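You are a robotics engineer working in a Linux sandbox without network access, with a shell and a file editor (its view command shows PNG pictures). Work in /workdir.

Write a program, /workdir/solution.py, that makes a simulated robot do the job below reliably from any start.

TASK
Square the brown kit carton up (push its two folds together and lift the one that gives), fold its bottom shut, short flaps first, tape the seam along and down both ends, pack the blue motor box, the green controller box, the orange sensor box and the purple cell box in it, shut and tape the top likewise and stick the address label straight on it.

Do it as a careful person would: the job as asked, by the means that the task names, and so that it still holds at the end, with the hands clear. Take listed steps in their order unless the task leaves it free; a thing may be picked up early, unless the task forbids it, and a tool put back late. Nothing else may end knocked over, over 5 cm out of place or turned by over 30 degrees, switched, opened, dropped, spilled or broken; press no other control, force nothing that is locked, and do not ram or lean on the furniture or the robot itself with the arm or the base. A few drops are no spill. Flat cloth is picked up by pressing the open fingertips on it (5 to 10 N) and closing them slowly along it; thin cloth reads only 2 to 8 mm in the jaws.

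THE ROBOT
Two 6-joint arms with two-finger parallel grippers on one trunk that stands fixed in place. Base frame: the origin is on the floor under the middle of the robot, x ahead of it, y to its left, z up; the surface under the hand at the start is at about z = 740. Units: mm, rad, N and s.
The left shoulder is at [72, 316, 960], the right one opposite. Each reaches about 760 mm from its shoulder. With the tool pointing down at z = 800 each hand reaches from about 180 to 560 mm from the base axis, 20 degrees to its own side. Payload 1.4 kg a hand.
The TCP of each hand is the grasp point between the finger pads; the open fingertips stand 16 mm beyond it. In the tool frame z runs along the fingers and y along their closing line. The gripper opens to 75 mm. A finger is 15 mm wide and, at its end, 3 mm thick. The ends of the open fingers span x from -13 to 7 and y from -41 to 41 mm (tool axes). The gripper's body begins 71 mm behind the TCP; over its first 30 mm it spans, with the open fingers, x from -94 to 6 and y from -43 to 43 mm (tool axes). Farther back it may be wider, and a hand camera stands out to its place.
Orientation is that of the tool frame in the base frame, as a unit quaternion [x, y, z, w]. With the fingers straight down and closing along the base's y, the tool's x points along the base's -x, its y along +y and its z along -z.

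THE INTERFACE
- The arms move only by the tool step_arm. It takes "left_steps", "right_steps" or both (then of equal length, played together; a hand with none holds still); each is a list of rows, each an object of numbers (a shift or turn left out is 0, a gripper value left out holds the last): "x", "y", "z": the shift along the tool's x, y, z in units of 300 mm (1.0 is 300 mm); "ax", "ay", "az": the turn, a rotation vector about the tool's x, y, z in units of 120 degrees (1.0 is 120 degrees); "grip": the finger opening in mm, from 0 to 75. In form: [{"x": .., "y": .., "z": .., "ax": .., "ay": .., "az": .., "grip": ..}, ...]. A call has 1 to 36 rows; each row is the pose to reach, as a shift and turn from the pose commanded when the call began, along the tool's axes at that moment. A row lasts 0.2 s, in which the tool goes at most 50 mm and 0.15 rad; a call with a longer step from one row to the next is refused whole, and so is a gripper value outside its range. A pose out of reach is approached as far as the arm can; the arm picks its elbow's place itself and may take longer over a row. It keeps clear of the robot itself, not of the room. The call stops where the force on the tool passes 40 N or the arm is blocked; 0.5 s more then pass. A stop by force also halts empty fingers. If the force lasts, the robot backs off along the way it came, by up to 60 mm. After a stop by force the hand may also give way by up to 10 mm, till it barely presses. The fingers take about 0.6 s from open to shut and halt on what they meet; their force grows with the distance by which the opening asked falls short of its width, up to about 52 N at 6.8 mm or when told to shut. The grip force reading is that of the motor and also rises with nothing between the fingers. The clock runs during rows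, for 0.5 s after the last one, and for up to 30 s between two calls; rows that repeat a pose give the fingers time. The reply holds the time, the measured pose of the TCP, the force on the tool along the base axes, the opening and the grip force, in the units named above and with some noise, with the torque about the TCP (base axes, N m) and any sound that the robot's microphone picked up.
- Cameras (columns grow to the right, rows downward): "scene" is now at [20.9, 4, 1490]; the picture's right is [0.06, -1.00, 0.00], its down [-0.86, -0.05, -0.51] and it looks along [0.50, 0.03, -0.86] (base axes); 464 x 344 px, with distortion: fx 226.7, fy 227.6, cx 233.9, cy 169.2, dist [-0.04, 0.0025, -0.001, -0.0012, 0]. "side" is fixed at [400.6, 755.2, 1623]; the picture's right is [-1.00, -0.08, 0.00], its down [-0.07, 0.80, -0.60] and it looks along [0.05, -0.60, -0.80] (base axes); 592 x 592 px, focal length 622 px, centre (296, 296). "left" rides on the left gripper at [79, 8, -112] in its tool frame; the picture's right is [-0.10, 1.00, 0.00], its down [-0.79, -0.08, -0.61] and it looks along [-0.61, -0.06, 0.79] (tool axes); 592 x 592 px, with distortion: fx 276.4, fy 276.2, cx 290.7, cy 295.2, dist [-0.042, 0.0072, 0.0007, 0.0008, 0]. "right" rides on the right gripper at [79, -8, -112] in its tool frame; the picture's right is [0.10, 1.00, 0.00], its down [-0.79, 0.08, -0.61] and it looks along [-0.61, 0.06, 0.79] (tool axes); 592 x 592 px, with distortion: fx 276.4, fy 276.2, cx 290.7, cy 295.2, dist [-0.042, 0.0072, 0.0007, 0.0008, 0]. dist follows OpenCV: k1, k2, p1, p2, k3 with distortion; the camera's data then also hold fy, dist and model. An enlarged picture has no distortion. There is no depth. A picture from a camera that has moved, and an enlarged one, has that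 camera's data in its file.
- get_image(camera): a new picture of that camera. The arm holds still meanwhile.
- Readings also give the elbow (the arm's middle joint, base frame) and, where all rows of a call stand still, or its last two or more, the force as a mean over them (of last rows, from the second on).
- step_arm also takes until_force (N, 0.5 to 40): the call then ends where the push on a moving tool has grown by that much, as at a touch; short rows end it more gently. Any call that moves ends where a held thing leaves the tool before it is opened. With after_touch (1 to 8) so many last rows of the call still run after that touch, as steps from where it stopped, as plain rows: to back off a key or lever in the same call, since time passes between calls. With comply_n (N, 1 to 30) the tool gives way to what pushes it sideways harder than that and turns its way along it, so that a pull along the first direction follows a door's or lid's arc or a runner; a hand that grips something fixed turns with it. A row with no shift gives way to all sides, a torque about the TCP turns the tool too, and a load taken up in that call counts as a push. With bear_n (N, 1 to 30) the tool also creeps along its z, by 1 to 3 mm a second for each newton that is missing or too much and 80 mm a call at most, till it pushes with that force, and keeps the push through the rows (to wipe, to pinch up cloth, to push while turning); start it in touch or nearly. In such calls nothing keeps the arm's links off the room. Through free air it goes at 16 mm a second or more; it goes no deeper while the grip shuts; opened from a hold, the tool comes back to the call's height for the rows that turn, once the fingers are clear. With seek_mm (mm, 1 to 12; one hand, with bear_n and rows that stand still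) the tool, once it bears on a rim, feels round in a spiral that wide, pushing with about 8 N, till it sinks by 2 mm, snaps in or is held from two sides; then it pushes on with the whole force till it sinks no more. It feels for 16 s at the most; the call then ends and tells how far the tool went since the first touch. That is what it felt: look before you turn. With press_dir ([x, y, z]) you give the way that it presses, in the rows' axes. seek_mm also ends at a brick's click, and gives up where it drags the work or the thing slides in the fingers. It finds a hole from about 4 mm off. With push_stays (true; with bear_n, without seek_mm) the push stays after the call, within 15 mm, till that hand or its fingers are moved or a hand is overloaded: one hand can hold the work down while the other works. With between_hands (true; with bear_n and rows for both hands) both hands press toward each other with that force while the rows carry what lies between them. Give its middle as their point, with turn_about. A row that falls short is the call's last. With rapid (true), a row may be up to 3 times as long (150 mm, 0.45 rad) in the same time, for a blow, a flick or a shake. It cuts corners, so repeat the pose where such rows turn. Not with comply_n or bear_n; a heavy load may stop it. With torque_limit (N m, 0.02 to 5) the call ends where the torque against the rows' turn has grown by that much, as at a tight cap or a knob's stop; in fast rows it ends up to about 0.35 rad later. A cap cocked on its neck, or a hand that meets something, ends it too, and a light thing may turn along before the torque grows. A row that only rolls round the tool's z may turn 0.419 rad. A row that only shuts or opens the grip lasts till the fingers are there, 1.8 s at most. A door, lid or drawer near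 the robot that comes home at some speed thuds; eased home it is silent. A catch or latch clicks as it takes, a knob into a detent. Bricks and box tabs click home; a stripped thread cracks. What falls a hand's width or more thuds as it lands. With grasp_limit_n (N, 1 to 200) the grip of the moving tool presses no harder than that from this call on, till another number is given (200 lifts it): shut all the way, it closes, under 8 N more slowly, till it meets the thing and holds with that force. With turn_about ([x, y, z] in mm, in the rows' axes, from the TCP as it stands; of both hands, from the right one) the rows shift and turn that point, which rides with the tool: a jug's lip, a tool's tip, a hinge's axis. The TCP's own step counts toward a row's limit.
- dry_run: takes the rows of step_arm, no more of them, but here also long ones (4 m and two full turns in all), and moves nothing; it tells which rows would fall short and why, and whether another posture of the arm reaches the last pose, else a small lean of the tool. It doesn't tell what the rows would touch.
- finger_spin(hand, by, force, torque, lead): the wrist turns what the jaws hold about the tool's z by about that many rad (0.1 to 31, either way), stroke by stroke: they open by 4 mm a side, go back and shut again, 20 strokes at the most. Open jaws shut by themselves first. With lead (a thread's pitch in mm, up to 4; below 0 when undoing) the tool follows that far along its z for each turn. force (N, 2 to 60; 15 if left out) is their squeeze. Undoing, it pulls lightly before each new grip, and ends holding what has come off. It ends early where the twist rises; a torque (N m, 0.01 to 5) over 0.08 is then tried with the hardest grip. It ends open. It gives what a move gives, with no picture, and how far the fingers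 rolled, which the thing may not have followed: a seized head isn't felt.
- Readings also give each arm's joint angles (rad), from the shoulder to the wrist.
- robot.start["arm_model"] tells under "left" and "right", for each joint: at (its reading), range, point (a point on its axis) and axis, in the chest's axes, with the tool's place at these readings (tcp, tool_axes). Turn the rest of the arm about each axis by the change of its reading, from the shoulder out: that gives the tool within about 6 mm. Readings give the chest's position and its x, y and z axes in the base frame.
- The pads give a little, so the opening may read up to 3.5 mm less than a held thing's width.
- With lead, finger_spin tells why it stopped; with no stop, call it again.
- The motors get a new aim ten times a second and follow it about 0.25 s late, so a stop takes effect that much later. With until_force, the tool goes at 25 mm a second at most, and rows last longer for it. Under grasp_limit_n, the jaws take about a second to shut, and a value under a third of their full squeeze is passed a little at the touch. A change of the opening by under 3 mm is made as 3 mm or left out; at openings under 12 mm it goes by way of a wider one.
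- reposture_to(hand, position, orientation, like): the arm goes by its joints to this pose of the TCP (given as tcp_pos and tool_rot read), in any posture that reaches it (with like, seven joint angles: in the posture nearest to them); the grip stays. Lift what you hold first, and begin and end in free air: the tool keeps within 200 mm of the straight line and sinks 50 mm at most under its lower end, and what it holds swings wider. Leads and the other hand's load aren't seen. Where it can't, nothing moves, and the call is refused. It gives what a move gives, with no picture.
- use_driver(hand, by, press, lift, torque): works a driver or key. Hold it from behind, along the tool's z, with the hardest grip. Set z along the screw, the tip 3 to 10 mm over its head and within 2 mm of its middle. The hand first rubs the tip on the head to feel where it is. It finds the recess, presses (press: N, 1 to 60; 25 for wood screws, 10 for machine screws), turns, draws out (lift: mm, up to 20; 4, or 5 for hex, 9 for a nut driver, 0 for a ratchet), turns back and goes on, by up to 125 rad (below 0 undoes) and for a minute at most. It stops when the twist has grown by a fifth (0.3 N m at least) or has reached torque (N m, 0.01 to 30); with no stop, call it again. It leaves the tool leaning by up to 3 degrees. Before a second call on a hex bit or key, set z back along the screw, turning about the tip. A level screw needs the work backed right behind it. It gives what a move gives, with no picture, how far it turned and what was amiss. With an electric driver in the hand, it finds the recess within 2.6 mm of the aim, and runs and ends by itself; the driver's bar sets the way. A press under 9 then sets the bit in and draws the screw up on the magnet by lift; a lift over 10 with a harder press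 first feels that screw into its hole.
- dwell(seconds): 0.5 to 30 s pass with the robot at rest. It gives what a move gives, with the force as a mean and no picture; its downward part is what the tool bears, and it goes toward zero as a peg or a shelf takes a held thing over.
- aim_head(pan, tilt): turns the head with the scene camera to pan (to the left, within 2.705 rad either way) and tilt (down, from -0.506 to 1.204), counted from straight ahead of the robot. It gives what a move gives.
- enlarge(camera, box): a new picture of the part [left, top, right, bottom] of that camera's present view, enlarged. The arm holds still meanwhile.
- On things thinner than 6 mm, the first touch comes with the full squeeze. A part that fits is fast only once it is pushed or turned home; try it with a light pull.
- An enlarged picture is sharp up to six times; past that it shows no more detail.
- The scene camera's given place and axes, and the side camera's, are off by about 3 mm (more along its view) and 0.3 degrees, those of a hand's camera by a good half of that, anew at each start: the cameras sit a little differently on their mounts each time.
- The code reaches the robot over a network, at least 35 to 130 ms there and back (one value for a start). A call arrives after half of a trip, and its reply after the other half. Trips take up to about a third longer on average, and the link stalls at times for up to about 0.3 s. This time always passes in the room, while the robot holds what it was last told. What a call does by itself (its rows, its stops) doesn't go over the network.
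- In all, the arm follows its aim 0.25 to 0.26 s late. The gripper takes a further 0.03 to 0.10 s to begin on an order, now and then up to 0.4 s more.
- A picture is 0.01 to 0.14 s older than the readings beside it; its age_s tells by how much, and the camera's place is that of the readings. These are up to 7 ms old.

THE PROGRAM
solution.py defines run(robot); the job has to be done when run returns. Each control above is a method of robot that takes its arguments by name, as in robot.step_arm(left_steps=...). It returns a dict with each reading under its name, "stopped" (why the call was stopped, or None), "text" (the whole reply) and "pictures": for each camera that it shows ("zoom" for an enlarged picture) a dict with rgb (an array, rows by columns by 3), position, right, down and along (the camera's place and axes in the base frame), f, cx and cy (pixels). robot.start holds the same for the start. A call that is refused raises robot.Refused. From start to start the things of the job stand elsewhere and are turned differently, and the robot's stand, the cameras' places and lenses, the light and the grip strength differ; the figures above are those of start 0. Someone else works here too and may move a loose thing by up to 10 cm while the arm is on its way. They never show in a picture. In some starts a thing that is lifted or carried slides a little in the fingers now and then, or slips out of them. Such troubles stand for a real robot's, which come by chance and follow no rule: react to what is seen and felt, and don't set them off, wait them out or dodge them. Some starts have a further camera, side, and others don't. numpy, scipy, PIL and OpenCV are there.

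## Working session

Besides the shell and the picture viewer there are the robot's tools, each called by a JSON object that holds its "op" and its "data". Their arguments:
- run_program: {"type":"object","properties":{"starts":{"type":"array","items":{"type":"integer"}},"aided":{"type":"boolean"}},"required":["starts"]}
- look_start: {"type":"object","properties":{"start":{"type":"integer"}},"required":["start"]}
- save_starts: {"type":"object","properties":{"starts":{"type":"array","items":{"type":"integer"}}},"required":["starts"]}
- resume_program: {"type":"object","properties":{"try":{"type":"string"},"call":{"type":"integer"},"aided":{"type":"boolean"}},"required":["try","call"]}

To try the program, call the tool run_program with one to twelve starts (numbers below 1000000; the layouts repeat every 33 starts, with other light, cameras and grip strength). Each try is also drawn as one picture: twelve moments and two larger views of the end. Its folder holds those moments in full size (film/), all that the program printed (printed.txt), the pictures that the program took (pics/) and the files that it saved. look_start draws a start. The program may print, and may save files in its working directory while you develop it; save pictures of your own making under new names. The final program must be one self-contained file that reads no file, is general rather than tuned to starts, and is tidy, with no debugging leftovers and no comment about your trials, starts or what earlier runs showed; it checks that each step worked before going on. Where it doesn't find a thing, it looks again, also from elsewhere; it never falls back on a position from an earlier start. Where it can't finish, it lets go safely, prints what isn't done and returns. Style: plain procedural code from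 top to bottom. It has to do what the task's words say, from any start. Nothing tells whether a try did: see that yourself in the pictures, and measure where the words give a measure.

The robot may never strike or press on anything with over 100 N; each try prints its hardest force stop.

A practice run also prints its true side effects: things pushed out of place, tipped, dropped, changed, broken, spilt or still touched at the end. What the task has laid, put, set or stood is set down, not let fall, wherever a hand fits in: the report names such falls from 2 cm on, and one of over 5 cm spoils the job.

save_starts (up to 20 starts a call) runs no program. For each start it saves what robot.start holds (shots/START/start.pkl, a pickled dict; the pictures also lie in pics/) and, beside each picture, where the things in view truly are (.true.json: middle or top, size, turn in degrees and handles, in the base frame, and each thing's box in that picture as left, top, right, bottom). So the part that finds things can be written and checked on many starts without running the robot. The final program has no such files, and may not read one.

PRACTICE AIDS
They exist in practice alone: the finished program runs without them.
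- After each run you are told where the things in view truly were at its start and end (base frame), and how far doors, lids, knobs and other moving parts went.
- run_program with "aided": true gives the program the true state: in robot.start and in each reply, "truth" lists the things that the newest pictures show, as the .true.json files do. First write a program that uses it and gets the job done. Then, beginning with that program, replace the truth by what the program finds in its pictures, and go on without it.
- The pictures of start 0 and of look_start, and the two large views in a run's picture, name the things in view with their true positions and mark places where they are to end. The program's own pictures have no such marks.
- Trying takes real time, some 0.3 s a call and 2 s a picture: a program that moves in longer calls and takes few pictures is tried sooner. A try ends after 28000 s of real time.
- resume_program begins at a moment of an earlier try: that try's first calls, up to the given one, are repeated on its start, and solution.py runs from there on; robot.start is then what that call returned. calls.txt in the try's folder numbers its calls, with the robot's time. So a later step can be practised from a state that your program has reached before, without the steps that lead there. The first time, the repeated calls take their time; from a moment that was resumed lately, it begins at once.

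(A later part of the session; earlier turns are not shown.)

```bash
cd /workdir; cat src/carton.py; cat src/dev.py; cat exp/common.py; cat exp/full.py; cat mk.py
```

```text
# ---------------------------------------------------------------- finding the squared carton

STANCES = {"lying": rot(X, 0), "bottom up": rot(X, -90), "bottom away": rot(X, 180), "upright": rot(X, 90), "on end": rot(Y, -90) @ rot(X, -90)}
SHORT_FLAPS, LONG_FLAPS = ("left", "right"), ("front", "back")
BOTTOM, TOP = -1, 1
HALF = vec(LONG / 2 + CARD, SHORT / 2 + CARD)


def carton_pose(stance, x):
    """The pose of the carton's middle from its x, y, turn and the angle between its walls."""
    lying = CARD + SHORT / 2 * math.sin(math.radians(x[3]))
    height = {"bottom up": HIGH_WALL / 2 + 77, "upright": (HIGH_WALL + CARD) / 2, "on end": HALF[0]}.get(stance, lying)
    return pose([x[0], x[1], TABLE + height], rot(Z, x[2]) @ STANCES[stance])


def mouth(stance, x):
    """The middle of the carton's upper opening, the way along its seam (to the right or ahead) and the way across it."""
    return carton_pose(stance, x)[:3, 3] + HIGH_WALL / 2 * Z, *heading(x[2])


def heading(yaw):
    u = rot(Z, yaw) @ X
    return u, np.cross(Z, u)


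def tube(stance, x, flaps=None):
    a = math.radians(x[3])
    foot = pose([-SHORT / 2 * math.cos(a), 0, -CARD - SHORT / 2 * math.sin(a)])
    return panels(carton_pose(stance, x) @ foot, x[3], S["flaps"] if flaps is None else flaps)


def carton_is(stance, x):
    S["carton"] = stance, np.array(x, float)
    S["things"]["carton"] = list(tube(stance, x).values())


def carton_room(stance, x, flaps=None):
    """How near the carton would be to the other things, and to slipping off the table."""
    spots = np.array([[a, b, 0] for a in np.linspace(-1, 1, 5) for b in (-1, 1)])
    points = np.vstack([at(T, spots * half) for T, half in tube(stance, x, flaps).values()])
    free = distance(np.pad(points, ((0, 0), (0, 1))), blocks_but(("table", "carton")))
    return min(free, x[0] - S["edge"] - 45 - 45 * abs(math.sin(math.radians(x[2]))))


def silhouette(pic, blocks, scale):
    mask = np.zeros([n // scale for n in pic["rgb"].shape[:2]], np.uint8)
    for px in project(pic, pic["C"], np.array([at(T, CORNERS * half) for T, half in blocks]).reshape(-1, 8, 3)):
        cv2.fillConvexPoly(mask, cv2.convexHull(np.int32(((px + 0.5) / scale - 0.5) * 8)), 1, shift=3)
    return mask > 0


def climb(score, x, steps, rounds=4):
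    """Climbs to the best score near x with ever finer steps."""
    x, best = np.array(x, float), score(x)
    for size in 0.5 ** np.arange(rounds):
        for _ in range(12):
            before = best
            for d in np.diag(steps)[np.flatnonzero(steps)] * size:
                for trial in (x + d, x - d):
                    value = score(trial)
                    if value > best:
                        x, best = trial, value
                        break
            if best == before:
                break
    return x, best


def match_carton(pic, stance, flaps, x, widely):
    """The carton's numbers that fit a picture's brown best, and the share of its outline that is seen there."""
    h, w = pic["rgb"].shape[:2]
    floor = pose([S["edge"] - 145, 0, TABLE]), vec(150, 700, 0)
    wood = silhouette(pic, [floor] + [(T, half + (15, 15, 0)) for T, half in S["things"]["board"] + S["things"]["easel"]], 1)
    brown = np.clip((brownness(pic) - 0.05) / 0.015, -1, np.where(wood, 0.15, 1)) * ~pic["hidden"]
    brown = cv2.resize(brown, (w // 2, h // 2), interpolation=cv2.INTER_AREA)

    def blocks(x):
        return list(tube(stance, x, flaps).values())

    def score(x):
        return brown[silhouette(pic, blocks(x), 2)].sum() if 1 < x[3] < 136 else -1e9

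    starts = [np.array(x, float)]
    if widely:
        starts += [x + vec(a, b, c, 0) for a in (-70, 70) for b in (-70, 70) for c in (-40, 0, 40)]
    if widely and not flaps:
        starts += [vec(*s[:3], angle) for s in starts[:1] + starts[2::3] for angle in (4, 40)]
    x = max((climb(score, s, (16, 16, 8, 0 if flaps else 12), 3) for s in starts), key=lambda c: c[1])[0]
    x, [(good, count)] = fit([pic], lambda x: ([pic["C"]], blocks(x)), x, (10, 10, 5, 1 if flaps else 8), (8, 5, 3, 3), near=2.3)
    return x, good / max(1, count)


def carton_picture(span):
    pic = picture("scene", vec(*S["carton"][1][:2], TABLE + 110) + CORNERS * (span - 40, span, 110))
    note("carton", (pic, *S["carton"], dict(S["flaps"])))
    return pic


def find_carton(stances=(), folds=()):
    """Looks for the carton with the hands out of the way; it may also have one of some other stances, or its flaps folded otherwise."""
    travel(PARK)
    stance, x = S["carton"]
    shapes = [(stance, S["flaps"])] + [(other, S["flaps"]) for other in stances] + [(stance, {**S["flaps"], **fold}) for fold in folds]
    for tilt, span in ((None, 230), (0.95, 400), (1.15, 400)):
        if tilt:
            call("aim_head", pan=0.0, tilt=tilt)
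            picture("scene")
        pic = carton_picture(span)
        found = [(*match_carton(pic, *shapes[0], x, span > 230), *shapes[0])]
        if found[0][1] < 0.75:
            found += [(*match_carton(pic, *shape, x, True), *shape) for shape in shapes]
        seen, share, standing, flaps = max(found, key=lambda f: f[1] - 0.002 * abs(f[0][2] - x[2]))
        report(standing, seen, share)
        if share > 0.6:
            S["flaps"] = flaps
            return carton_is(standing, seen)
    raise Trouble("I can't find the carton")


def folded(walls, end, angle):
    return {(wall, end): angle for wall in walls}


def carton_stayed(within=6.0):
    """Looks past the hands whether the carton is still where it was; if not, finds it anew."""
    stance, x = S["carton"]
    pic = carton_picture(230)
    seen, [(good, count)] = fit([pic], lambda x: ([pic["C"]], list(tube(stance, x).values())), x, (6, 6, 3, 0.5), (10, 6, 3, 3), near=2.3)
    print(f"[{DEV['n']}] stayed {seen-x} {good}/{count}")
    if good >= 0.6 * count and np.abs((seen - x) * (1, 1, 2, 0)).max() < within:
        return True
    find_carton()
    return False


def easiest(choices, ease, enough=10.0):
    """The first of some choices that is easy enough, or else the easiest."""
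    best = -math.inf, None
    for choice in choices:
        best = max(best, (ease(choice), choice), key=lambda b: b[0])
        if best[0] >= enough:
            break
    return best


def ease_of(keys, opening, but=("carton",), pressed=None):
    """How much room the hands' poses leave, in mm, to the other things and, also as commanded when pressing, to the ends of their reach."""
    reach = 120 * min(reach_margin(h, poses + (pressed or {}).get(h, [])) for h, poses in keys.items())
    if reach < 3:
        return reach - 50
    return min(reach, *(room(h, poses, opening, but) for h, poses in keys.items()))


def by_hand(steps):
    return {h: [step[h] for step in steps] for h in steps[0]}


def together(steps, **options):
    return move(by_hand(steps), **options)


def back_off(hands=HANDS):
    """Takes the hands off whatever they press on, back along the fingers and up."""
    now = {h: where(h) for h in hands}
    move(now, speed=120)
    for h, T in now.items():
        away = [shifted(T, d) for d in (45 * Z - 35 * T[:3, 2], 25 * Z - 25 * T[:3, 2], 30 * Z, -30 * T[:3, 2], 0 * Z)]
        now[h] = easiest(away, lambda T: reach_margin(h, [T]), 0.02)[1]
    move(now, speed=120)


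# ---------------------------------------------------------------- development only
import pickle, os, json, copy, time
np.set_printoptions(precision=1, suppress=True, linewidth=170)
_call = call
_print = print


def print(*a, **k):
    with open("out.txt", "a") as f:
        _print(*a, **k, file=f)


DEV = {"n": 0, "t0": time.time()}


def call(name, **args):
    r = _call(name, **args)
    DEV["n"] += 1
    DEV["truth"] = r.get("truth", DEV.get("truth"))
    with open("log.txt", "a") as f:
        a = {k: (len(v) if k.endswith("steps") else v) for k, v in args.items()}
        keep = [l for l in r["text"].split("\n") if not l.startswith(("chest", "head", "left_elbow", "right_elbow"))]
        f.write(f"#{DEV['n']} {name} {a} real {time.time()-DEV['t0']:.1f} stopped={r.get('stopped')} | " + " | ".join(keep) + "\n")
    return r


_move = move


def move(*a, **k):
    out = _move(*a, **k)
    with open("rec.jsonl", "a") as f:
        r = S["reply"]
        f.write(json.dumps({"n": DEV["n"], "t": r["t"], "stop": out, "truth": r.get("truth"), **{h: {"aim": S["aim"][h].tolist(), "T": where(h).tolist(), "F": r[h + "_wrist_force"], "M": r[h + "_torque"], "w": width(h)} for h in HANDS}}) + "\n")
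    return out


CASTS = {198: ((170.6, 185.1, 171.6), (157.1, 168.7, 159.2), (183.4, 202.4, 198.1)), 199: ((201, 205.2, 198.1), (174.3, 193.2, 191.9), (157.7, 175.8, 172.3)),
         204: ((132.2, 148.7, 145.3), (136.9, 152.4, 151.5), (140.4, 158.8, 157.1)), 207: ((195.5, 211.5, 211.4), (169.8, 181.5, 180.9), (162.6, 180.5, 177.7)),
         215: ((166.3, 180.7, 179.3), (167.4, 187.5, 185.4), (158.1, 171.2, 167.9)), 216: ((183.1, 192.2, 186.6), (170.2, 174.6, 165.3), (186, 191.9, 185.2)),
         218: ((158.1, 170.9, 167.2), (186.2, 205.1, 203.8), (159, 179.8, 180.6)), 220: ((186.1, 203.1, 205.6), (186.8, 184.8, 176.3), (160.2, 174.8, 177)),
         225: ((149.1, 170.4, 178.7), (166.9, 185.3, 188.1), (146, 167.4, 173.3)), 226: ((157.4, 180.7, 182.9), (156.8, 173.1, 175.9), (127.8, 155.4, 166.8)),
         230: ((202.7, 215.3, 210.5), (202.4, 224.6, 227.4), (192.8, 210.1, 209.6))}


def mark(name):
    """Saves the program's state so that a try can be resumed here."""
    print(f"== mark {name} call {DEV['n']} t {S['reply']['t']}")
    st = {k: v for k, v in S.items() if k not in ("robot", "reply")}
    st["lens"] = {c: dict({k: v for k, v in p.items() if k not in ("brown", "light")}, rgb=np.zeros(p["rgb"].shape, np.uint8)) for c, p in st.get("lens", {}).items()}
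    pickle.dump((DEV["n"], st), open(f"mark_{name}.pkl", "wb"))


def restore(robot, blob):
    import base64, zlib
    n, st = pickle.loads(zlib.decompress(base64.b64decode(blob)))
    S.update(st)
    S.setdefault("places", {}); S.setdefault("load", {}); S.setdefault("held", {}); S.setdefault("things", {"table": [(pose([600, 0, TABLE - 50]), vec(450, 900, 50))]})
    S["things"]["stand"] = STAND; S.setdefault("heard", ""); S.setdefault("taken at", {}); S.setdefault("stopped", set())
    S["robot"] = robot
    S["reply"] = robot.start
    DEV["n"] = n
    S.setdefault("gain", {c: TABLE_COLOUR / vec(*v) for c, v in zip(("scene", "left", "right"), CASTS.get(start_no(), [TABLE_COLOUR] * 3))})


def show(tag="", hands=HANDS):
    for h in hands:
        T, A = where(h), S["aim"][h]
        print(f"[{DEV['n']}] {tag} {h[0]} tip {at(T,TIP)} off {at(T,TIP)-at(A,TIP)} roff {np.degrees(rotvec(T[:3,:3]@A[:3,:3].T))} F {force(h)} w {width(h)} m {motor_joints(h,A)[1]:.2f}", (S["reply"]["stopped"] or "")[:70])


def snap(name, camera="side", centre=None, span=None):
    """Debug picture: the whole view, or an enlargement round a point (span in mm)."""
    from PIL import Image
    if centre is None:
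        r = call("get_image", camera=camera)
        p = r["pictures"][camera]
    else:
        c = S.setdefault("devcams", {}).get(camera)
        if c is None or camera in HANDS:
            c = call("get_image", camera=camera)["pictures"][camera]
            c = S["devcams"][camera] = dict({k: v for k, v in c.items() if k != "rgb"}, shape=c["rgb"].shape)
        d = np.asarray(centre, float) - c["position"]
        z = d @ c["along"]
        u, v, half = c["cx"] + c["f"] * (d @ c["right"]) / z, c["cy"] + c["f"] * (d @ c["down"]) / z, c["f"] * span / z / 2
        H, W = c["shape"][:2]
        hv = half * H / W
        r = call("enlarge", camera=camera, box=[int(max(0, u - half)), int(max(0, v - hv)), int(min(W, u + half)), int(min(H, v + hv))])
        p = r["pictures"]["zoom"]
    Image.fromarray(np.asarray(p["rgb"], np.uint8)).save(f"s{DEV['n']:04d}_{name}.png")
    return p


def truth(name=None):
    T = {t["name"].replace("brown kit ", ""): t for t in DEV.get("truth") or []}
    return T if name is None else T.get(name)


def tell(tag=""):
    T = truth()
    out = []
    for n, t in T.items():
        if "now" in t:
            if abs(t["now"]) > 0.95: out.append(f"{''.join(w[0] for w in n.split()[1:])}={t['now']:.1f}")
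    c = T.get("carton")
    print(f"[{DEV['n']}] {tag} carton", c and (c["centre"], c["yaw"], c["tilt"]), " ".join(sorted(out)))


def note(name, thing):
    pickle.dump((thing, {k: v for k, v in S.items() if k != "robot"}, DEV.get("truth")), open(f"n{DEV['n']:04d}_{name}.pkl", "wb"))


def start_no():
    return int(os.getcwd().split("start")[-1].split("_")[0])


def true_carton():
    """(stance, numbers, flaps) from the truth of the panels in view."""
    from scipy.optimize import least_squares
    T = truth(); obs = {}; flaps = dict(S.get("flaps", {})); ang = None
    for n, t in T.items():
        w = n.split()
        if n == "carton": obs["front"] = t["centre"]
        elif w[0] == "carton" and w[-1] == "wall": obs[w[1]] = t["centre"]; ang = t["now"] if w[1] != "back" else 180 - t["now"]
        elif w[0] == "carton" and w[-1] == "flap":
            k = (w[1], -1 if w[2] == "bottom" else 1); obs[k] = t["centre"]; flaps[k] = t["now"]
    if len(obs) < 3: return None
    c = np.mean(list(obs.values()), 0); best = None
    for st in STANCES:
        for yaw in (-90, 90):
            def f(x):
                B = tube(st, x, flaps)
                return np.concatenate([B[k][0][:3, 3] - v for k, v in obs.items()] + [[0 if ang is None else 3 * (x[3] - ang)]])
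            r = least_squares(f, [c[0], c[1], yaw, ang or 90], max_nfev=12)
            if best is None or r.cost < best[0]: best = (r.cost, st, r.x, yaw)
    return best[1], best[2], flaps, math.sqrt(2 * best[0] / len(obs))


def report(stance, x, share):
    t = true_carton() if DEV.get("truth") else None
    print(f"[{DEV['n']}] SEEN {stance} {x} share {share:.2f}", f"TRUE {t[0]} {t[1]} rms {t[3]:.1f} err {x - t[1]}" if t else "")


def report_thing(name, T):
    t = next((t for n, t in truth().items() if n.startswith({"gun": "red tape", "label": "address"}.get(name, name))), None)
    x = table_numbers(T @ pose([-141.5, 50.5, 0]) if name == "gun" else T)
    print(f"[{DEV['n']}] SEEN {name} {x}", t and (t["centre"], t["yaw"], t["tilt"]))


def film(name, centre=(430, 0, 860), span=560):
    if DEV.get("film"):
        snap(name, "side" if "side" in DEV.setdefault("cams", list(S["robot"].start["pictures"]) + ["side"] * (start_no() == 45)) else "scene", vec(*centre), span); tell(name)


def trace():
    import traceback
    print(traceback.format_exc()[-900:])
def tipsnap(name,h,half=50,cy=262):
    from PIL import Image
    r=call('enlarge',camera=h,box=[290-half,cy-half,290+half,cy+half])
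    Image.fromarray(np.asarray(r['pictures']['zoom']['rgb'],np.uint8)).save(f"s{DEV['n']:04d}_{name}{h[0]}.png")
def look_from(hand,eye,target,tiltdeg=25):
    best=None
    for roll in range(0,360,10):
        R=tool_axes(target-eye,rot(Z,roll)@X+0.3*Z*math.sin(math.radians(roll)))@rot(Y,tiltdeg); T=pose(eye-R@vec(79,0,-112),R)
        m=min(motor_joints(hand,T)[1],0.4); low=at(T,[[0,41,16],[0,-41,16],[-94,0,-90]])[:,2].min()
        sc=m+min(low-830,0)*0.01
        if best is None or sc>best[0]: best=(sc,T)
    return best
def savepic(name,p):
    from PIL import Image
    Image.fromarray(np.asarray(p['rgb'],np.uint8)).save(f"s{DEV['n']:04d}_{name}.png"); pickle.dump(p,open(f"p{DEV['n']:04d}_{name}.pkl",'wb'))
OFF=vec(4.5,4.5,0)
def gun_truth():
    g=truth('red tape gun'); return pose(vec(*g['centre'])+OFF,rot(Z,g['yaw']))@pose([141.5,-50.5,0])
def grasp(b,x=-200,flip=False):
    b=math.radians(b); return pose([x,33.5,-4],tool_axes(vec(math.sin(b),0,-math.cos(b)),X if flip else -X))
def gun_at(p,s,psi):
    a=math.radians(psi); x=-(math.cos(a)*Z+math.sin(a)*s); z=np.cross(Z,s); return pose(p,np.column_stack([x,np.cross(z,x),z]))
def gunlines():
    def box(c,h):
        pts=CORNERS*h+c; return [pts[[i,j]] for i in range(8) for j in range(i) if np.abs(CORNERS[i]-CORNERS[j]).sum()==2]
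    def cyl(c,r,h):
        a=np.linspace(0,2*np.pi,40); return [np.column_stack([c[0]+r*np.cos(a),c[1]+r*np.sin(a),np.full(40,z)]) for z in (-h,h)]
    return box(vec(-234.5,33.5,0),vec(64.5,10,16.5))+cyl((0,0),12,25)+cyl((-107,58.5),54.5,25)+[np.array([[-12,26,-25],[-12,26,25.]])]
def overlay(name,p,lines):
    im=cv2.resize(np.ascontiguousarray(p['rgb'],np.uint8),None,fx=1.5,fy=1.5,interpolation=cv2.INTER_CUBIC)
    for l in lines: cv2.polylines(im,[np.int32((project(p,p['C'],l)*1.5+0.25)*8)],False,(0,255,0),1,cv2.LINE_AA,3)
    cv2.imwrite(f"s{DEV['n']:04d}_{name}.png",im[...,::-1]); pickle.dump(p,open(f"p{DEV['n']:04d}_{name}.pkl",'wb'))
def gunpic(name,G,cam='scene',pts=None):
    p=picture(cam,at(G,CORNERS*(175,85,30)+(-143,50,0)) if pts is None else pts); overlay(name,p,[at(G,l) for l in gunlines()]); return p
def grip(h,g,hold=0,**o): return move({},grips={h:g},hold=hold,**o)
def gun_now(): return where('right')@inv(S['g2'])
def gun_aim(G,F=0*Z): return pressing('right',G@S['g2'],F,inv(S['g2'])[:3,3])
def gshow(tag,o,s):
    G=gun_now(); A=S['aim']['right']@inv(S['g2']); B=np.column_stack([s,np.cross(Z,s),Z])
    psi=lambda G: math.degrees(math.atan2(-G[:3,0]@s,-G[2,0]))
    t=truth('red tape gun')
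    print(f"[{DEV['n']}] {tag} roller {(G[:3,3]-o)@B} psi {psi(G):.1f} roll {math.degrees(math.asin(G[2,2])):.1f} aim-at {(A[:3,3]-G[:3,3])@B} F {force('right')@B} w {width('right')}",S['reply']['stopped'] or '',[l for l in S['reply']['text'].split('\n') if 'sound' in l or 'hear' in l])
def views(name,c,span=260,cams=('side','scene')):
    for cam in cams: snap(name+cam[:2],cam,c,span)
def run(robot):
    begin(robot); DEV['film']=True
    work()
#!/usr/bin/env python3
"""mk.py exp.py [try mark]: builds solution.py from src parts + an experiment; with a mark, embeds the saved state as BLOB."""
import sys, glob, base64, zlib, pickle, os
parts = [p for p in open('/workdir/src/ORDER').read().split()]
txt = ''.join(open('/workdir/src/' + p).read() for p in parts)
txt += open('/workdir/src/dev.py').read() + '\n' + open('/workdir/exp/common.py').read()
if len(sys.argv) > 2:
    d = glob.glob(f'/workdir/runs/{sys.argv[2]}*')[0]
    f = glob.glob(d + f'/**/mark_{sys.argv[3]}.pkl', recursive=True)[0]
    raw = open(f, 'rb').read()
    print('resume', os.path.basename(d), 'call', pickle.loads(raw)[0])
    txt += f'\nBLOB = {base64.b64encode(zlib.compress(raw))!r}\n'
else:
    txt += '\nBLOB = None\n'
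txt += '\n' + open(sys.argv[1]).read()
compile(txt, 'solution.py', 'exec')
open('/workdir/solution.py', 'w').write(txt)
```

```bash
cd /workdir; cat src/square.py src/turn.py
```

```text
# ---------------------------------------------------------------- sliding the carton with the fingertips

EDGE = vec(6, 0, 16)
OTHER = {"left": "right", "right": "left"}


def leaning(u, inward, ahead=0.0):
    """Fingers down, leaning along u and closing along it, with the camera toward the robot."""
    return rot(u, ahead) @ tool_axes(math.tan(math.radians(inward)) * u - Z, np.cross(u, Z))


def from_side(hand, u, lean, ahead):
    """Fingers pointing down, inward from the hand's own side and a little ahead, with the camera outward."""
    inward = SIDE[hand] * u
    return rot(u, ahead) @ tool_axes(math.sin(math.radians(lean)) * inward - math.cos(math.radians(lean)) * Z, -inward)


def foot_of(x):
    """The spot under the middle of the lying carton's lowest wall, and the way along that wall."""
    u = heading(x[2])[0]
    return vec(x[0], x[1], TABLE) - SHORT / 2 * math.cos(math.radians(x[3])) * u, u


def tip_on_carton(hand, stance, x, ahead, lean, across):
    """A fingertip's pose on top of the flat carton, or else on a wall at the hand's own side, and the way that it presses."""
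    o, u = foot_of(x)
    s, w = SIDE[hand], np.cross(Z, u)
    if stance == "lying" and x[3] < 45:
        return tip_pose(o + (10 + across) * w + (20 - 90 * s) * u + (10 - 2 * s) * Z, leaning(u, s * (10 + lean), ahead)), -Z
    if stance == "lying":
        return tip_pose(o - s * (HALF[0] + 2) * u + 16 * Z, leaning(u, s * (35 + lean / 2), ahead)), s * u
    spot = vec(x[0], x[1], TABLE + (95 if stance == "bottom up" else 80)) + s * (HALF[1] + 2) * w
    return tip_pose(spot, from_side(hand, heading(0.4 * x[2] - 90 + 12 * s)[0], 48 + lean / 2, ahead)), -s * w


def slide_with_tips(goal):
    """Slides and turns the carton on the table with a fingertip of each hand on it."""
    stance, x = S["carton"]

    def on(hand, how, t, gap=0.0, up=0.0, push=0.0, pull=0.0):
        (T, into), (after, _) = (tip_on_carton(hand, stance, x + k * (goal - x), *how) for k in (t, t + 0.1))
        way = after[:3, 3] - T[:3, 3]
        return pressing(hand, shifted(T, up * Z - gap * into), push * into + pull * way / (np.linalg.norm(way) + 1))

    def ease(hand, how):
        keys = [on(hand, how, t, *off) for t in (0, 1) for off in ((15, 0), (22, 50))] + [on(hand, how, 0.5)]
        return ease_of({hand: keys}, 0, ("carton", "table"), {hand: [on(hand, how, t, 0, 0, 6, 3) for t in (0, 1)]})

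    holds = [(ahead, lean, across) for lean in (0, 15, 28) for ahead in (0, 15, 30, -12) for across in (-40, 0, 32)]
    chosen = {h: easiest(holds, lambda how: ease(h, how), 8) for h in HANDS}
    print('tips',stance,x,goal,chosen)
    if min(score for score, _ in chosen.values()) < -20:
        raise Trouble("the carton is out of the hands' reach")

    def both(*step):
        return {h: on(h, chosen[h][1], *step) for h in HANDS}

    travel(both(0, 22, 50), grips={h: 0 for h in HANDS})
    if not carton_stayed(12):
        return
    pull = 3 if x[3] < 45 else 1.5 if ("front", TOP) in S["flaps"] else 0.5
    together([both(0, 15), both(0, -2), both(0, 0, 0, 6)], speed=100)
    goals = {h: at(where(h), TIP) + at(both(1)[h], TIP) - at(both(0)[h], TIP) for h in HANDS}
    together([both(t, 0, 0, 6, pull) for t in (0.05, 0.25, 0.5, 0.75, 1)], speed=100); show('slid'); film('slid')
    for _ in range(3 if x[3] < 45 else 0):
        lags = {h: np.clip((goals[h] - at(where(h), TIP)) * (1, 1, 0), -12, 12) for h in HANDS}; print('lags',lags)
        if np.abs(list(lags.values())).max() > 4:
            move({h: shifted(S["aim"][h], lags[h]) for h in HANDS}, speed=100)
    now = {h: where(h) for h in HANDS}
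    move({h: [T, shifted(T, both(1, 15)[h][:3, 3] - both(1)[h][:3, 3])] for h, T in now.items()}, speed=120)
    back_off()
    carton_is(stance, goal)
    find_carton()


def slide_till(ease, places):
    """Slides the carton with the fingertips to the first of some places where a step is easy, if it isn't where it stands."""
    stance, x = S["carton"]
    carton_is(stance, x - vec(0, 0, 180 * round((x[2] - places[0][2]) / 180), 0))

    def easy(x):
        return min(carton_room(stance, x), ease(x))

    if easy(S["carton"][1]) > 8:
        return
    best, goal = easiest([vec(*place, x[3]) for place in places], easy, 16)
    print('slide till',x,goal,best)
    for _ in range(4):
        if easy(S["carton"][1]) > min(5, best - 6):
            return
        slide_with_tips(vec(*goal[:3], S["carton"][1][3]))
    if easy(S["carton"][1]) < -30:
        raise Trouble("I can't slide the carton to where I can work on it")


# ---------------------------------------------------------------- squaring the carton up

def fold_poses(x, hand, height=8.0):
    """For the hand that swings a short wall up: the other hand's pose as a stop at the foot, its own at an angle of the wall, and the way to its side."""
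    o, u = foot_of(x)
    out = -SIDE[hand] * u

    def arc(angle, hinge=o + (LONG / 2 + 2) * out + height * Z):
        swung = math.cos(math.radians(angle)) * out + math.sin(math.radians(angle)) * Z
        return tip_pose(hinge + SHORT * swung - min(5, angle / 2.4) * Z, leaning(u, 35 * SIDE[hand]))

    return tip_pose(o - 118 * out, leaning(u, -35 * SIDE[hand])), arc, out


def swinging(x):
    """The hand that has to swing the walls toward the square, and the angle at which its wall stands."""
    return ("left", 180 - x[3]) if x[3] > 90 else ("right", x[3] * (x[3] > 8))


def squaring_ease(x):
    hand, start = swinging(x)
    stop, arc, out = fold_poses(x, hand, 2 if start else 8)
    first = shifted(arc(start), 8 * out)
    keys = {OTHER[hand]: [shifted(stop, 90 * Z), stop, shifted(stop, 120 * Z - 100 * out)], hand: [shifted(first, 60 * Z), first, arc(98), arc(140)]}
    pressed = {OTHER[hand]: [pressing(OTHER[hand], stop, 16 * out - 23 * Z)],
               hand: [pressing(hand, arc(start), -np.interp(start, (5, 25), (32, 11)) * out), pressing(hand, arc(140), -2 * out - 12 * Z)]}
    return ease_of(keys, 0, ("carton", "table"), pressed)


def swing_walls(over, height):
    """Pushes the two folds together, lifts the one that gives and takes it over past the square, so that the carton stays up.
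    Tells how that went."""
    x = S["carton"][1]
    hand, start = swinging(x)
    other = OTHER[hand]
    stop, arc, out = fold_poses(x, hand, 2 if start else height)
    first = shifted(arc(start), (14 if start else 6) * out)
    travel({other: shifted(stop, 90 * Z), hand: shifted(first, 60 * Z)}, grips={h: 0 for h in HANDS})
    if not carton_stayed(4):
        return "moved"
    move({other: [shifted(stop, 15 * Z), shifted(stop, -5 * Z)], hand: [shifted(first, 15 * Z), first]}, speed=90)
    settle({hand: first}, 0.8)
    lag = (S["aim"][hand][:3, 3] - first[:3, 3]) * Z
    stop = tip_pose(at(where(other), TIP), stop[:3, :3])
    move({other: pressing(other, stop, -20 * Z), hand: pressing(hand, shifted(arc(start), lag - 8 * out), (-1 if start else -3) * out)}, speed=70)
    hinge = at(where(hand), TIP) - at(arc(start, 0 * Z), TIP)
    show('touch'); print('start',start,'hinge',(hinge-foot_of(x)[0])@out,hinge[2],'stop',(at(stop,TIP)-foot_of(x)[0])@out,at(stop,TIP)[2])

    def both(angle, push):
        T = arc(angle, hinge)
        return {other: pressing(other, stop, push / 2 * out - (12 + push / 3) * Z), hand: pressing(hand, T, push * unit(at(stop, TIP) - at(T, TIP)))}

    def span():
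        return np.linalg.norm(at(where(hand), TIP) - at(where(other), TIP))

    flat = span()
    for steps in (((0, 30), (4.5, 32)), ((8, 31), (13, 28), (20, 22), (25, 17)), ((45, 10),), ((45, 22),), ((70, 7), (92, 5))):
        steps = [step for step in steps if step[0] >= start]
        if not steps or (steps == [(45, 22)] and (start or span() < flat - 12)):
            continue
        stopped = together([both(*step) for step in steps], speed=90)
        angle, push = steps[-1]
        show(f'arc{steps[-1:]} {span()-flat:.1f}',[hand])
        slipped = not start and angle < 10 and span() < flat - 40
        stiff = steps == [(45, 22)] and span() > flat - 12
        if stiff and not stopped:
            together([both(*step) for step in ((25, 8), (13, 8), (0, 4))], speed=90)
        if stopped or slipped or stiff:
            back_off()
            find_carton()
            return "slipped" if slipped else "stiff"
    hinge = at(where(hand), TIP) - at(arc(91, 0 * Z), TIP)
    move({other: pressing(other, stop, 3 * out - 10 * Z), hand: [pressing(hand, arc(98, hinge), -a * out - b * Z) for a, b in ((4.5, 4), (3, 14))]}, speed=70)
    if where(hand)[2, 3] < arc(98, hinge)[2, 3] - 20:
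        back_off()
        carton_is("lying", [*foot_of(x)[0][:2], x[2], 90])
        find_carton()
        return "fallen"
    stop = where(other)
    move({other: [stop, shifted(stop, 30 * Z - 20 * out), shifted(stop, 120 * Z - 100 * out)]}, speed=150)
    move({hand: [pressing(hand, arc(angle, hinge), -2 * out - 12 * Z) for angle in (110, 121, over)]}, speed=70); show('over',[hand]); film('over')
    call("dwell", seconds=6)
    move({hand: [arc(over, hinge)] + [shifted(arc(angle, hinge), 6 * Z) for angle in (120, 105, 90)]}, speed=80)
    back_off([hand])
    carton_is("lying", [*foot_of(x)[0][:2], x[2], 90])
    find_carton()
    return "swung"


def square_up():
    over, height = 133.0, 8.5
    for _ in range(9):
        x = S["carton"][1]
        middle = foot_of(x * (0, 0, 0, 1) + (0, 0, -90, 0))[0][1]
        places = [(a, b - middle, yaw) for a in (445, 425, 465, 405, 485) for b in range(-40, 121, 10) for yaw in (-90, -84, -78, -100, -70)]
        slide_till(squaring_ease, sorted(places, key=lambda p: abs(p[0] - 445) + abs(p[1] + middle - 10) + 3 * abs(p[2] + 90)))
        hand = swinging(S["carton"][1])[0]
        outcome = swing_walls(over, height)
        angle = S["carton"][1][3]
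        if abs(angle - 90) < 4.5:
            return
        height += {"slipped": -2.5, "stiff": 2.0}.get(outcome, 0)
        if outcome == "swung" and abs(angle - 90) < 25:
            over = np.clip(over + SIDE[hand] * (angle - 90), 122, 146)
    if abs(angle - 90) > 10:
        raise Trouble("the carton doesn't stay square")


# ---------------------------------------------------------------- turning the carton over

HEEL = vec(-10, 0, 16)


def squeeze_pose(point, inward, dip):
    """Both fingertips on an end wall, their line dip off the upright; the fingers stay nearly level, as they slide otherwise."""
    slant = max(math.radians(64), math.acos(min(1.0, 0.22 / math.sin(math.radians(np.clip(dip, 5, 90))))))
    ahead = np.cross(Z, inward) * -np.sign(inward[1])
    d = math.cos(math.radians(dip)) * ahead - math.sin(math.radians(dip)) * Z
    return tip_pose(point, tool_axes(math.cos(slant) * d + math.sin(slant) * inward, -inward), HEEL)


def bearing(p):
    """The way from between the shoulders to a place, in degrees; both arms reach alike across it."""
    return math.degrees(math.atan2(p[1], p[0] - 60))


TURNS = {"lying": ("bottom up", -90, 90), "bottom up": ("on end", 0, -90), "on end": ("upright", 0, -90)}
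SQUEEZE = 14.0


def plan_turn(stance, x, goal, facing, spot):
    """A quarter turn between the hands, which take the carton at a spot so far ahead of and above its middle, turn it to face
    a way, tip it over and set it down at goal. Gives how easy that is, the hands' poses along it, and the carton's numbers after it."""
    then, yaw, angle = TURNS[stance]
    skew = (x[2] - yaw - facing + 90) % 180 - 90
    level = pose(carton_pose(stance, x)[:3, 3], rot(Z, facing + skew))
    corners = np.vstack([at(inv(level) @ T, CORNERS * half) for T, half in tube(stance, x).values()])
    half, after = HALF[int(yaw == 0)], vec(*goal, facing + yaw, 90)

    def hold(hand, dip, t, straight=1.0, gap=0.0, push=0.0, up=0.0):
        R = rot(Z, facing + skew * (1 - straight)) @ rot(Y, angle * t)
        middle = vec(*(x[:2] + (t + straight) / 2 * (goal - x[:2])), TABLE + up - (corners @ R[2]).min())
        middle -= np.sign(angle) * t * up * heading(facing)[0]
        own = np.interp(straight, (0, 1), (np.clip(facing + skew, *sorted((bearing(x) / 2 - 4, bearing(x) / 2 + 4))), facing))
        inward, front = -SIDE[hand] * R[:, 1], -SIDE[hand] * rot(Z, own) @ Y
        shear = spot[1] / math.tan(math.radians(x[3])) if push == 0 and t == 0 and stance == "lying" else 0
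        point = middle + R @ vec(spot[0], -shear, spot[1]) - (half + gap + 20 * np.linalg.norm(inward - front)) * inward
        return pressing(hand, squeeze_pose(point, front, dip), push * inward + 0.03 * up * Z, HEEL)

    def dip_at(hand, t):
        for dip in range(120, 83, -6) if (angle < 0) == (t == 0) else range(15, 52, 6):
            if all(reach_margin(hand, [hold(hand, dip, t, *how)]) > least
                   for least, *how in ((0.04, t, 35, 0, 15), (0.04, 1, 0, 0, 25), (-0.025, 1, 0, SQUEEZE, -6 * t), (-0.025, 1, 0, SQUEEZE, 25))):
                return dip

    ends = {h: (dip_at(h, 0), dip_at(h, 1)) for h in HANDS}
    if None in ends["left"] + ends["right"]:
        return -1000, None, None
    sweep = np.sign(angle) * min(80, *(abs(b - a) for a, b in ends.values()))

    def both(t, straight=1.0, **how):
        return {h: hold(h, (sum(ends[h]) - sweep) / 2 + sweep * t, t, straight, **how) for h in HANDS}

    keys = [both(0, 0, gap=20), both(0), both(1), both(1, gap=20)]
    free = min(12, carton_room(then, after) - 5, *(room(h, [k[h] for k in keys], 40, ["carton"]) for h in HANDS))
    return free + min(0.3 * abs(sweep), 2 * (abs(sweep) - 64)), both, after


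def turning(both):
    """The hands' poses for a quarter turn, in its parts: beside the carton, taking it up, tipping it, setting it down, letting go."""
    return ([both(0, 0, gap=35, up=15), both(0, 0, gap=18)],
            [both(0, 0), both(0, 0, push=0.6 * SQUEEZE), both(0, 0.5, push=0.6 * SQUEEZE), both(0, push=SQUEEZE), both(0, push=SQUEEZE, up=25)],
            [both(t, push=SQUEEZE, up=25) for t in np.linspace(0, 1, 7)[1:]],
            [both(1, push=SQUEEZE * 0.7, up=-6)],
            [both(1), both(1, gap=35, up=15)])


def best_turn(stance, x):
    spots = {"lying": [(-32, 10), (-32, 30)], "bottom up": [(30, 33)], "on end": [(31, 28), (31, 10)]}[stance]
    plans = []
    for dx, dy, share, spot in itertools.product((0, -20, 25, 50), (0, -25, 25), (0.3, 0.8), spots):
        goal = vec(420 + dx, dy)
        score, both, after = plan_turn(stance, x, goal, share * bearing(goal), spot)
        if both:
            plans.append((score - 0.04 * math.hypot(dx, dy), both, after))
    for score, both, after in sorted(plans, key=lambda plan: -plan[0]):
        parts = turning(both)
        if min(reach_margin(h, poses) for h, poses in by_hand(sum(parts, [])).items()) > -0.04:
            return score, parts, after
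    return -1000, None, None


def quarter_turn():
    """Tips the carton over between the hands to its next stance; where that isn't easy, slides it to the middle instead."""
    stance, x = S["carton"]
    score, parts, after = best_turn(stance, x)
    print('turn',stance,x,after,score)
    yaw = TURNS[stance][1] + 180 * round((x[2] - TURNS[stance][1]) / 180)
    middle = easiest([vec(a, b, yaw, x[3]) for a in (450, 430) for b in (0, -20, 20)], lambda x: carton_room(stance, x), 25)[1]
    if parts is None or (score < 15 and np.abs(middle - x).max() > 30):
        return slide_with_tips(middle)
    beside, up, over, down, off = parts
    travel(beside[0], grips={h: 40 for h in HANDS})
    if not carton_stayed(9):
        return
    move(beside[1], speed=120)
    settle(beside[1], 2.5)
    together(up, speed=80); show('lifted'); film('li')
    together(over, speed=120); show('turned'); film('tu')
    together(down, speed=60); show('down'); film('do')
    together(off, speed=100)
    carton_is(TURNS[stance][0], after)
    find_carton([stance])


def tip_over(stance):
    for _ in range(9):
        if S["carton"][0] == stance:
            return
        quarter_turn()
        mark(S["carton"][0].replace(' ','_'))
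    raise Trouble("I can't turn the carton over")


def slide(goal):
    """Pinches a standing long flap near one end and slides the carton over the table with it."""
    stance, x = S["carton"]

    def hold(side, end, lean, t):
        o, u, w = mouth(stance, x + t * (goal - x))
        return pose(o + side * (SHORT + CARD) / 2 * w + end * 60 * u + 54 * Z, rot(w, end * lean) @ tool_axes(-Z, end * u))

    def ease(choice):
        hand, *how = choice
        ways = [hold(*how, t) for t in np.linspace(0, 1, 5)]
        return min(40, ease_of({hand: ways + [shifted(T, 55 * Z) for T in ways[::4]]}, 50)) - abs(how[2] - 40) / 4

    score, (hand, *how) = easiest(itertools.product(HANDS, (-1, 1), (-1, 1), (40, 48, 20)), ease, 40)
    print('slide',x,goal,hand,how,score)
    if score < -20:
        if np.abs(goal - x).max() < 15:
            raise Trouble("the carton is out of the hands' reach")
        return slide((x + goal) / 2)
    first, last = hold(*how, 0), hold(*how, 1)
    travel({**PARK, hand: shifted(first, 55 * Z)}, grips={hand: 50})
    if not carton_stayed(10):
        return
    move({hand: first}, speed=120)
    settle({hand: first}, 3)
    move({}, grips={hand: 0}, grasp_limit_n=25); show('pinched',[hand])
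    if width(hand) > 1:
        move({hand: [hold(*how, t) for t in np.linspace(0, 1, 7)[1:]]}, speed=110, turn=0.6)
        settle({hand: last}, 3); show('slid',[hand])
        carton_is(stance, goal)
    move({}, grips={hand: 40})
    move({hand: shifted(S["aim"][hand], 55 * Z)})
    find_carton()


def bring_carton(ease, xs, yaws):
    """Slides the standing carton to the nearest place where a step is easy, if it isn't where it stands."""
    stance, x = S["carton"]

    def easy(x):
        free = carton_room(stance, x) - 5
        return free - 30 if free < -5 else min(free, ease(x))

    x = x - vec(0, 0, 180 * round((x[2] - yaws[0]) / 180), 0)
    carton_is(stance, x)
    places = sorted((vec(*p, x[3]) for p in itertools.product(xs, range(-80, 121, 20), yaws)),
                    key=lambda p: np.linalg.norm((p - x)[:2]) + 3 * abs(p[0] - xs[0]) + 5 * abs(p[2] - yaws[0]))
    if min(yaws) - 3 < x[2] < max(yaws) + 3 and easy(x) > 6:
        return
    best, goal = easiest(places, easy, 11)
    print('bring',x,goal,best)
    for _ in range(5):
        x = S["carton"][1]
        if np.abs((x - goal) * (1, 1, 2, 0)).max() < 25 and easy(x) > min(best - 5, 3):
            return
        slide(goal)
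    if easy(S["carton"][1]) < -30:
        raise Trouble("I can't slide the carton to where I can work on it")
```

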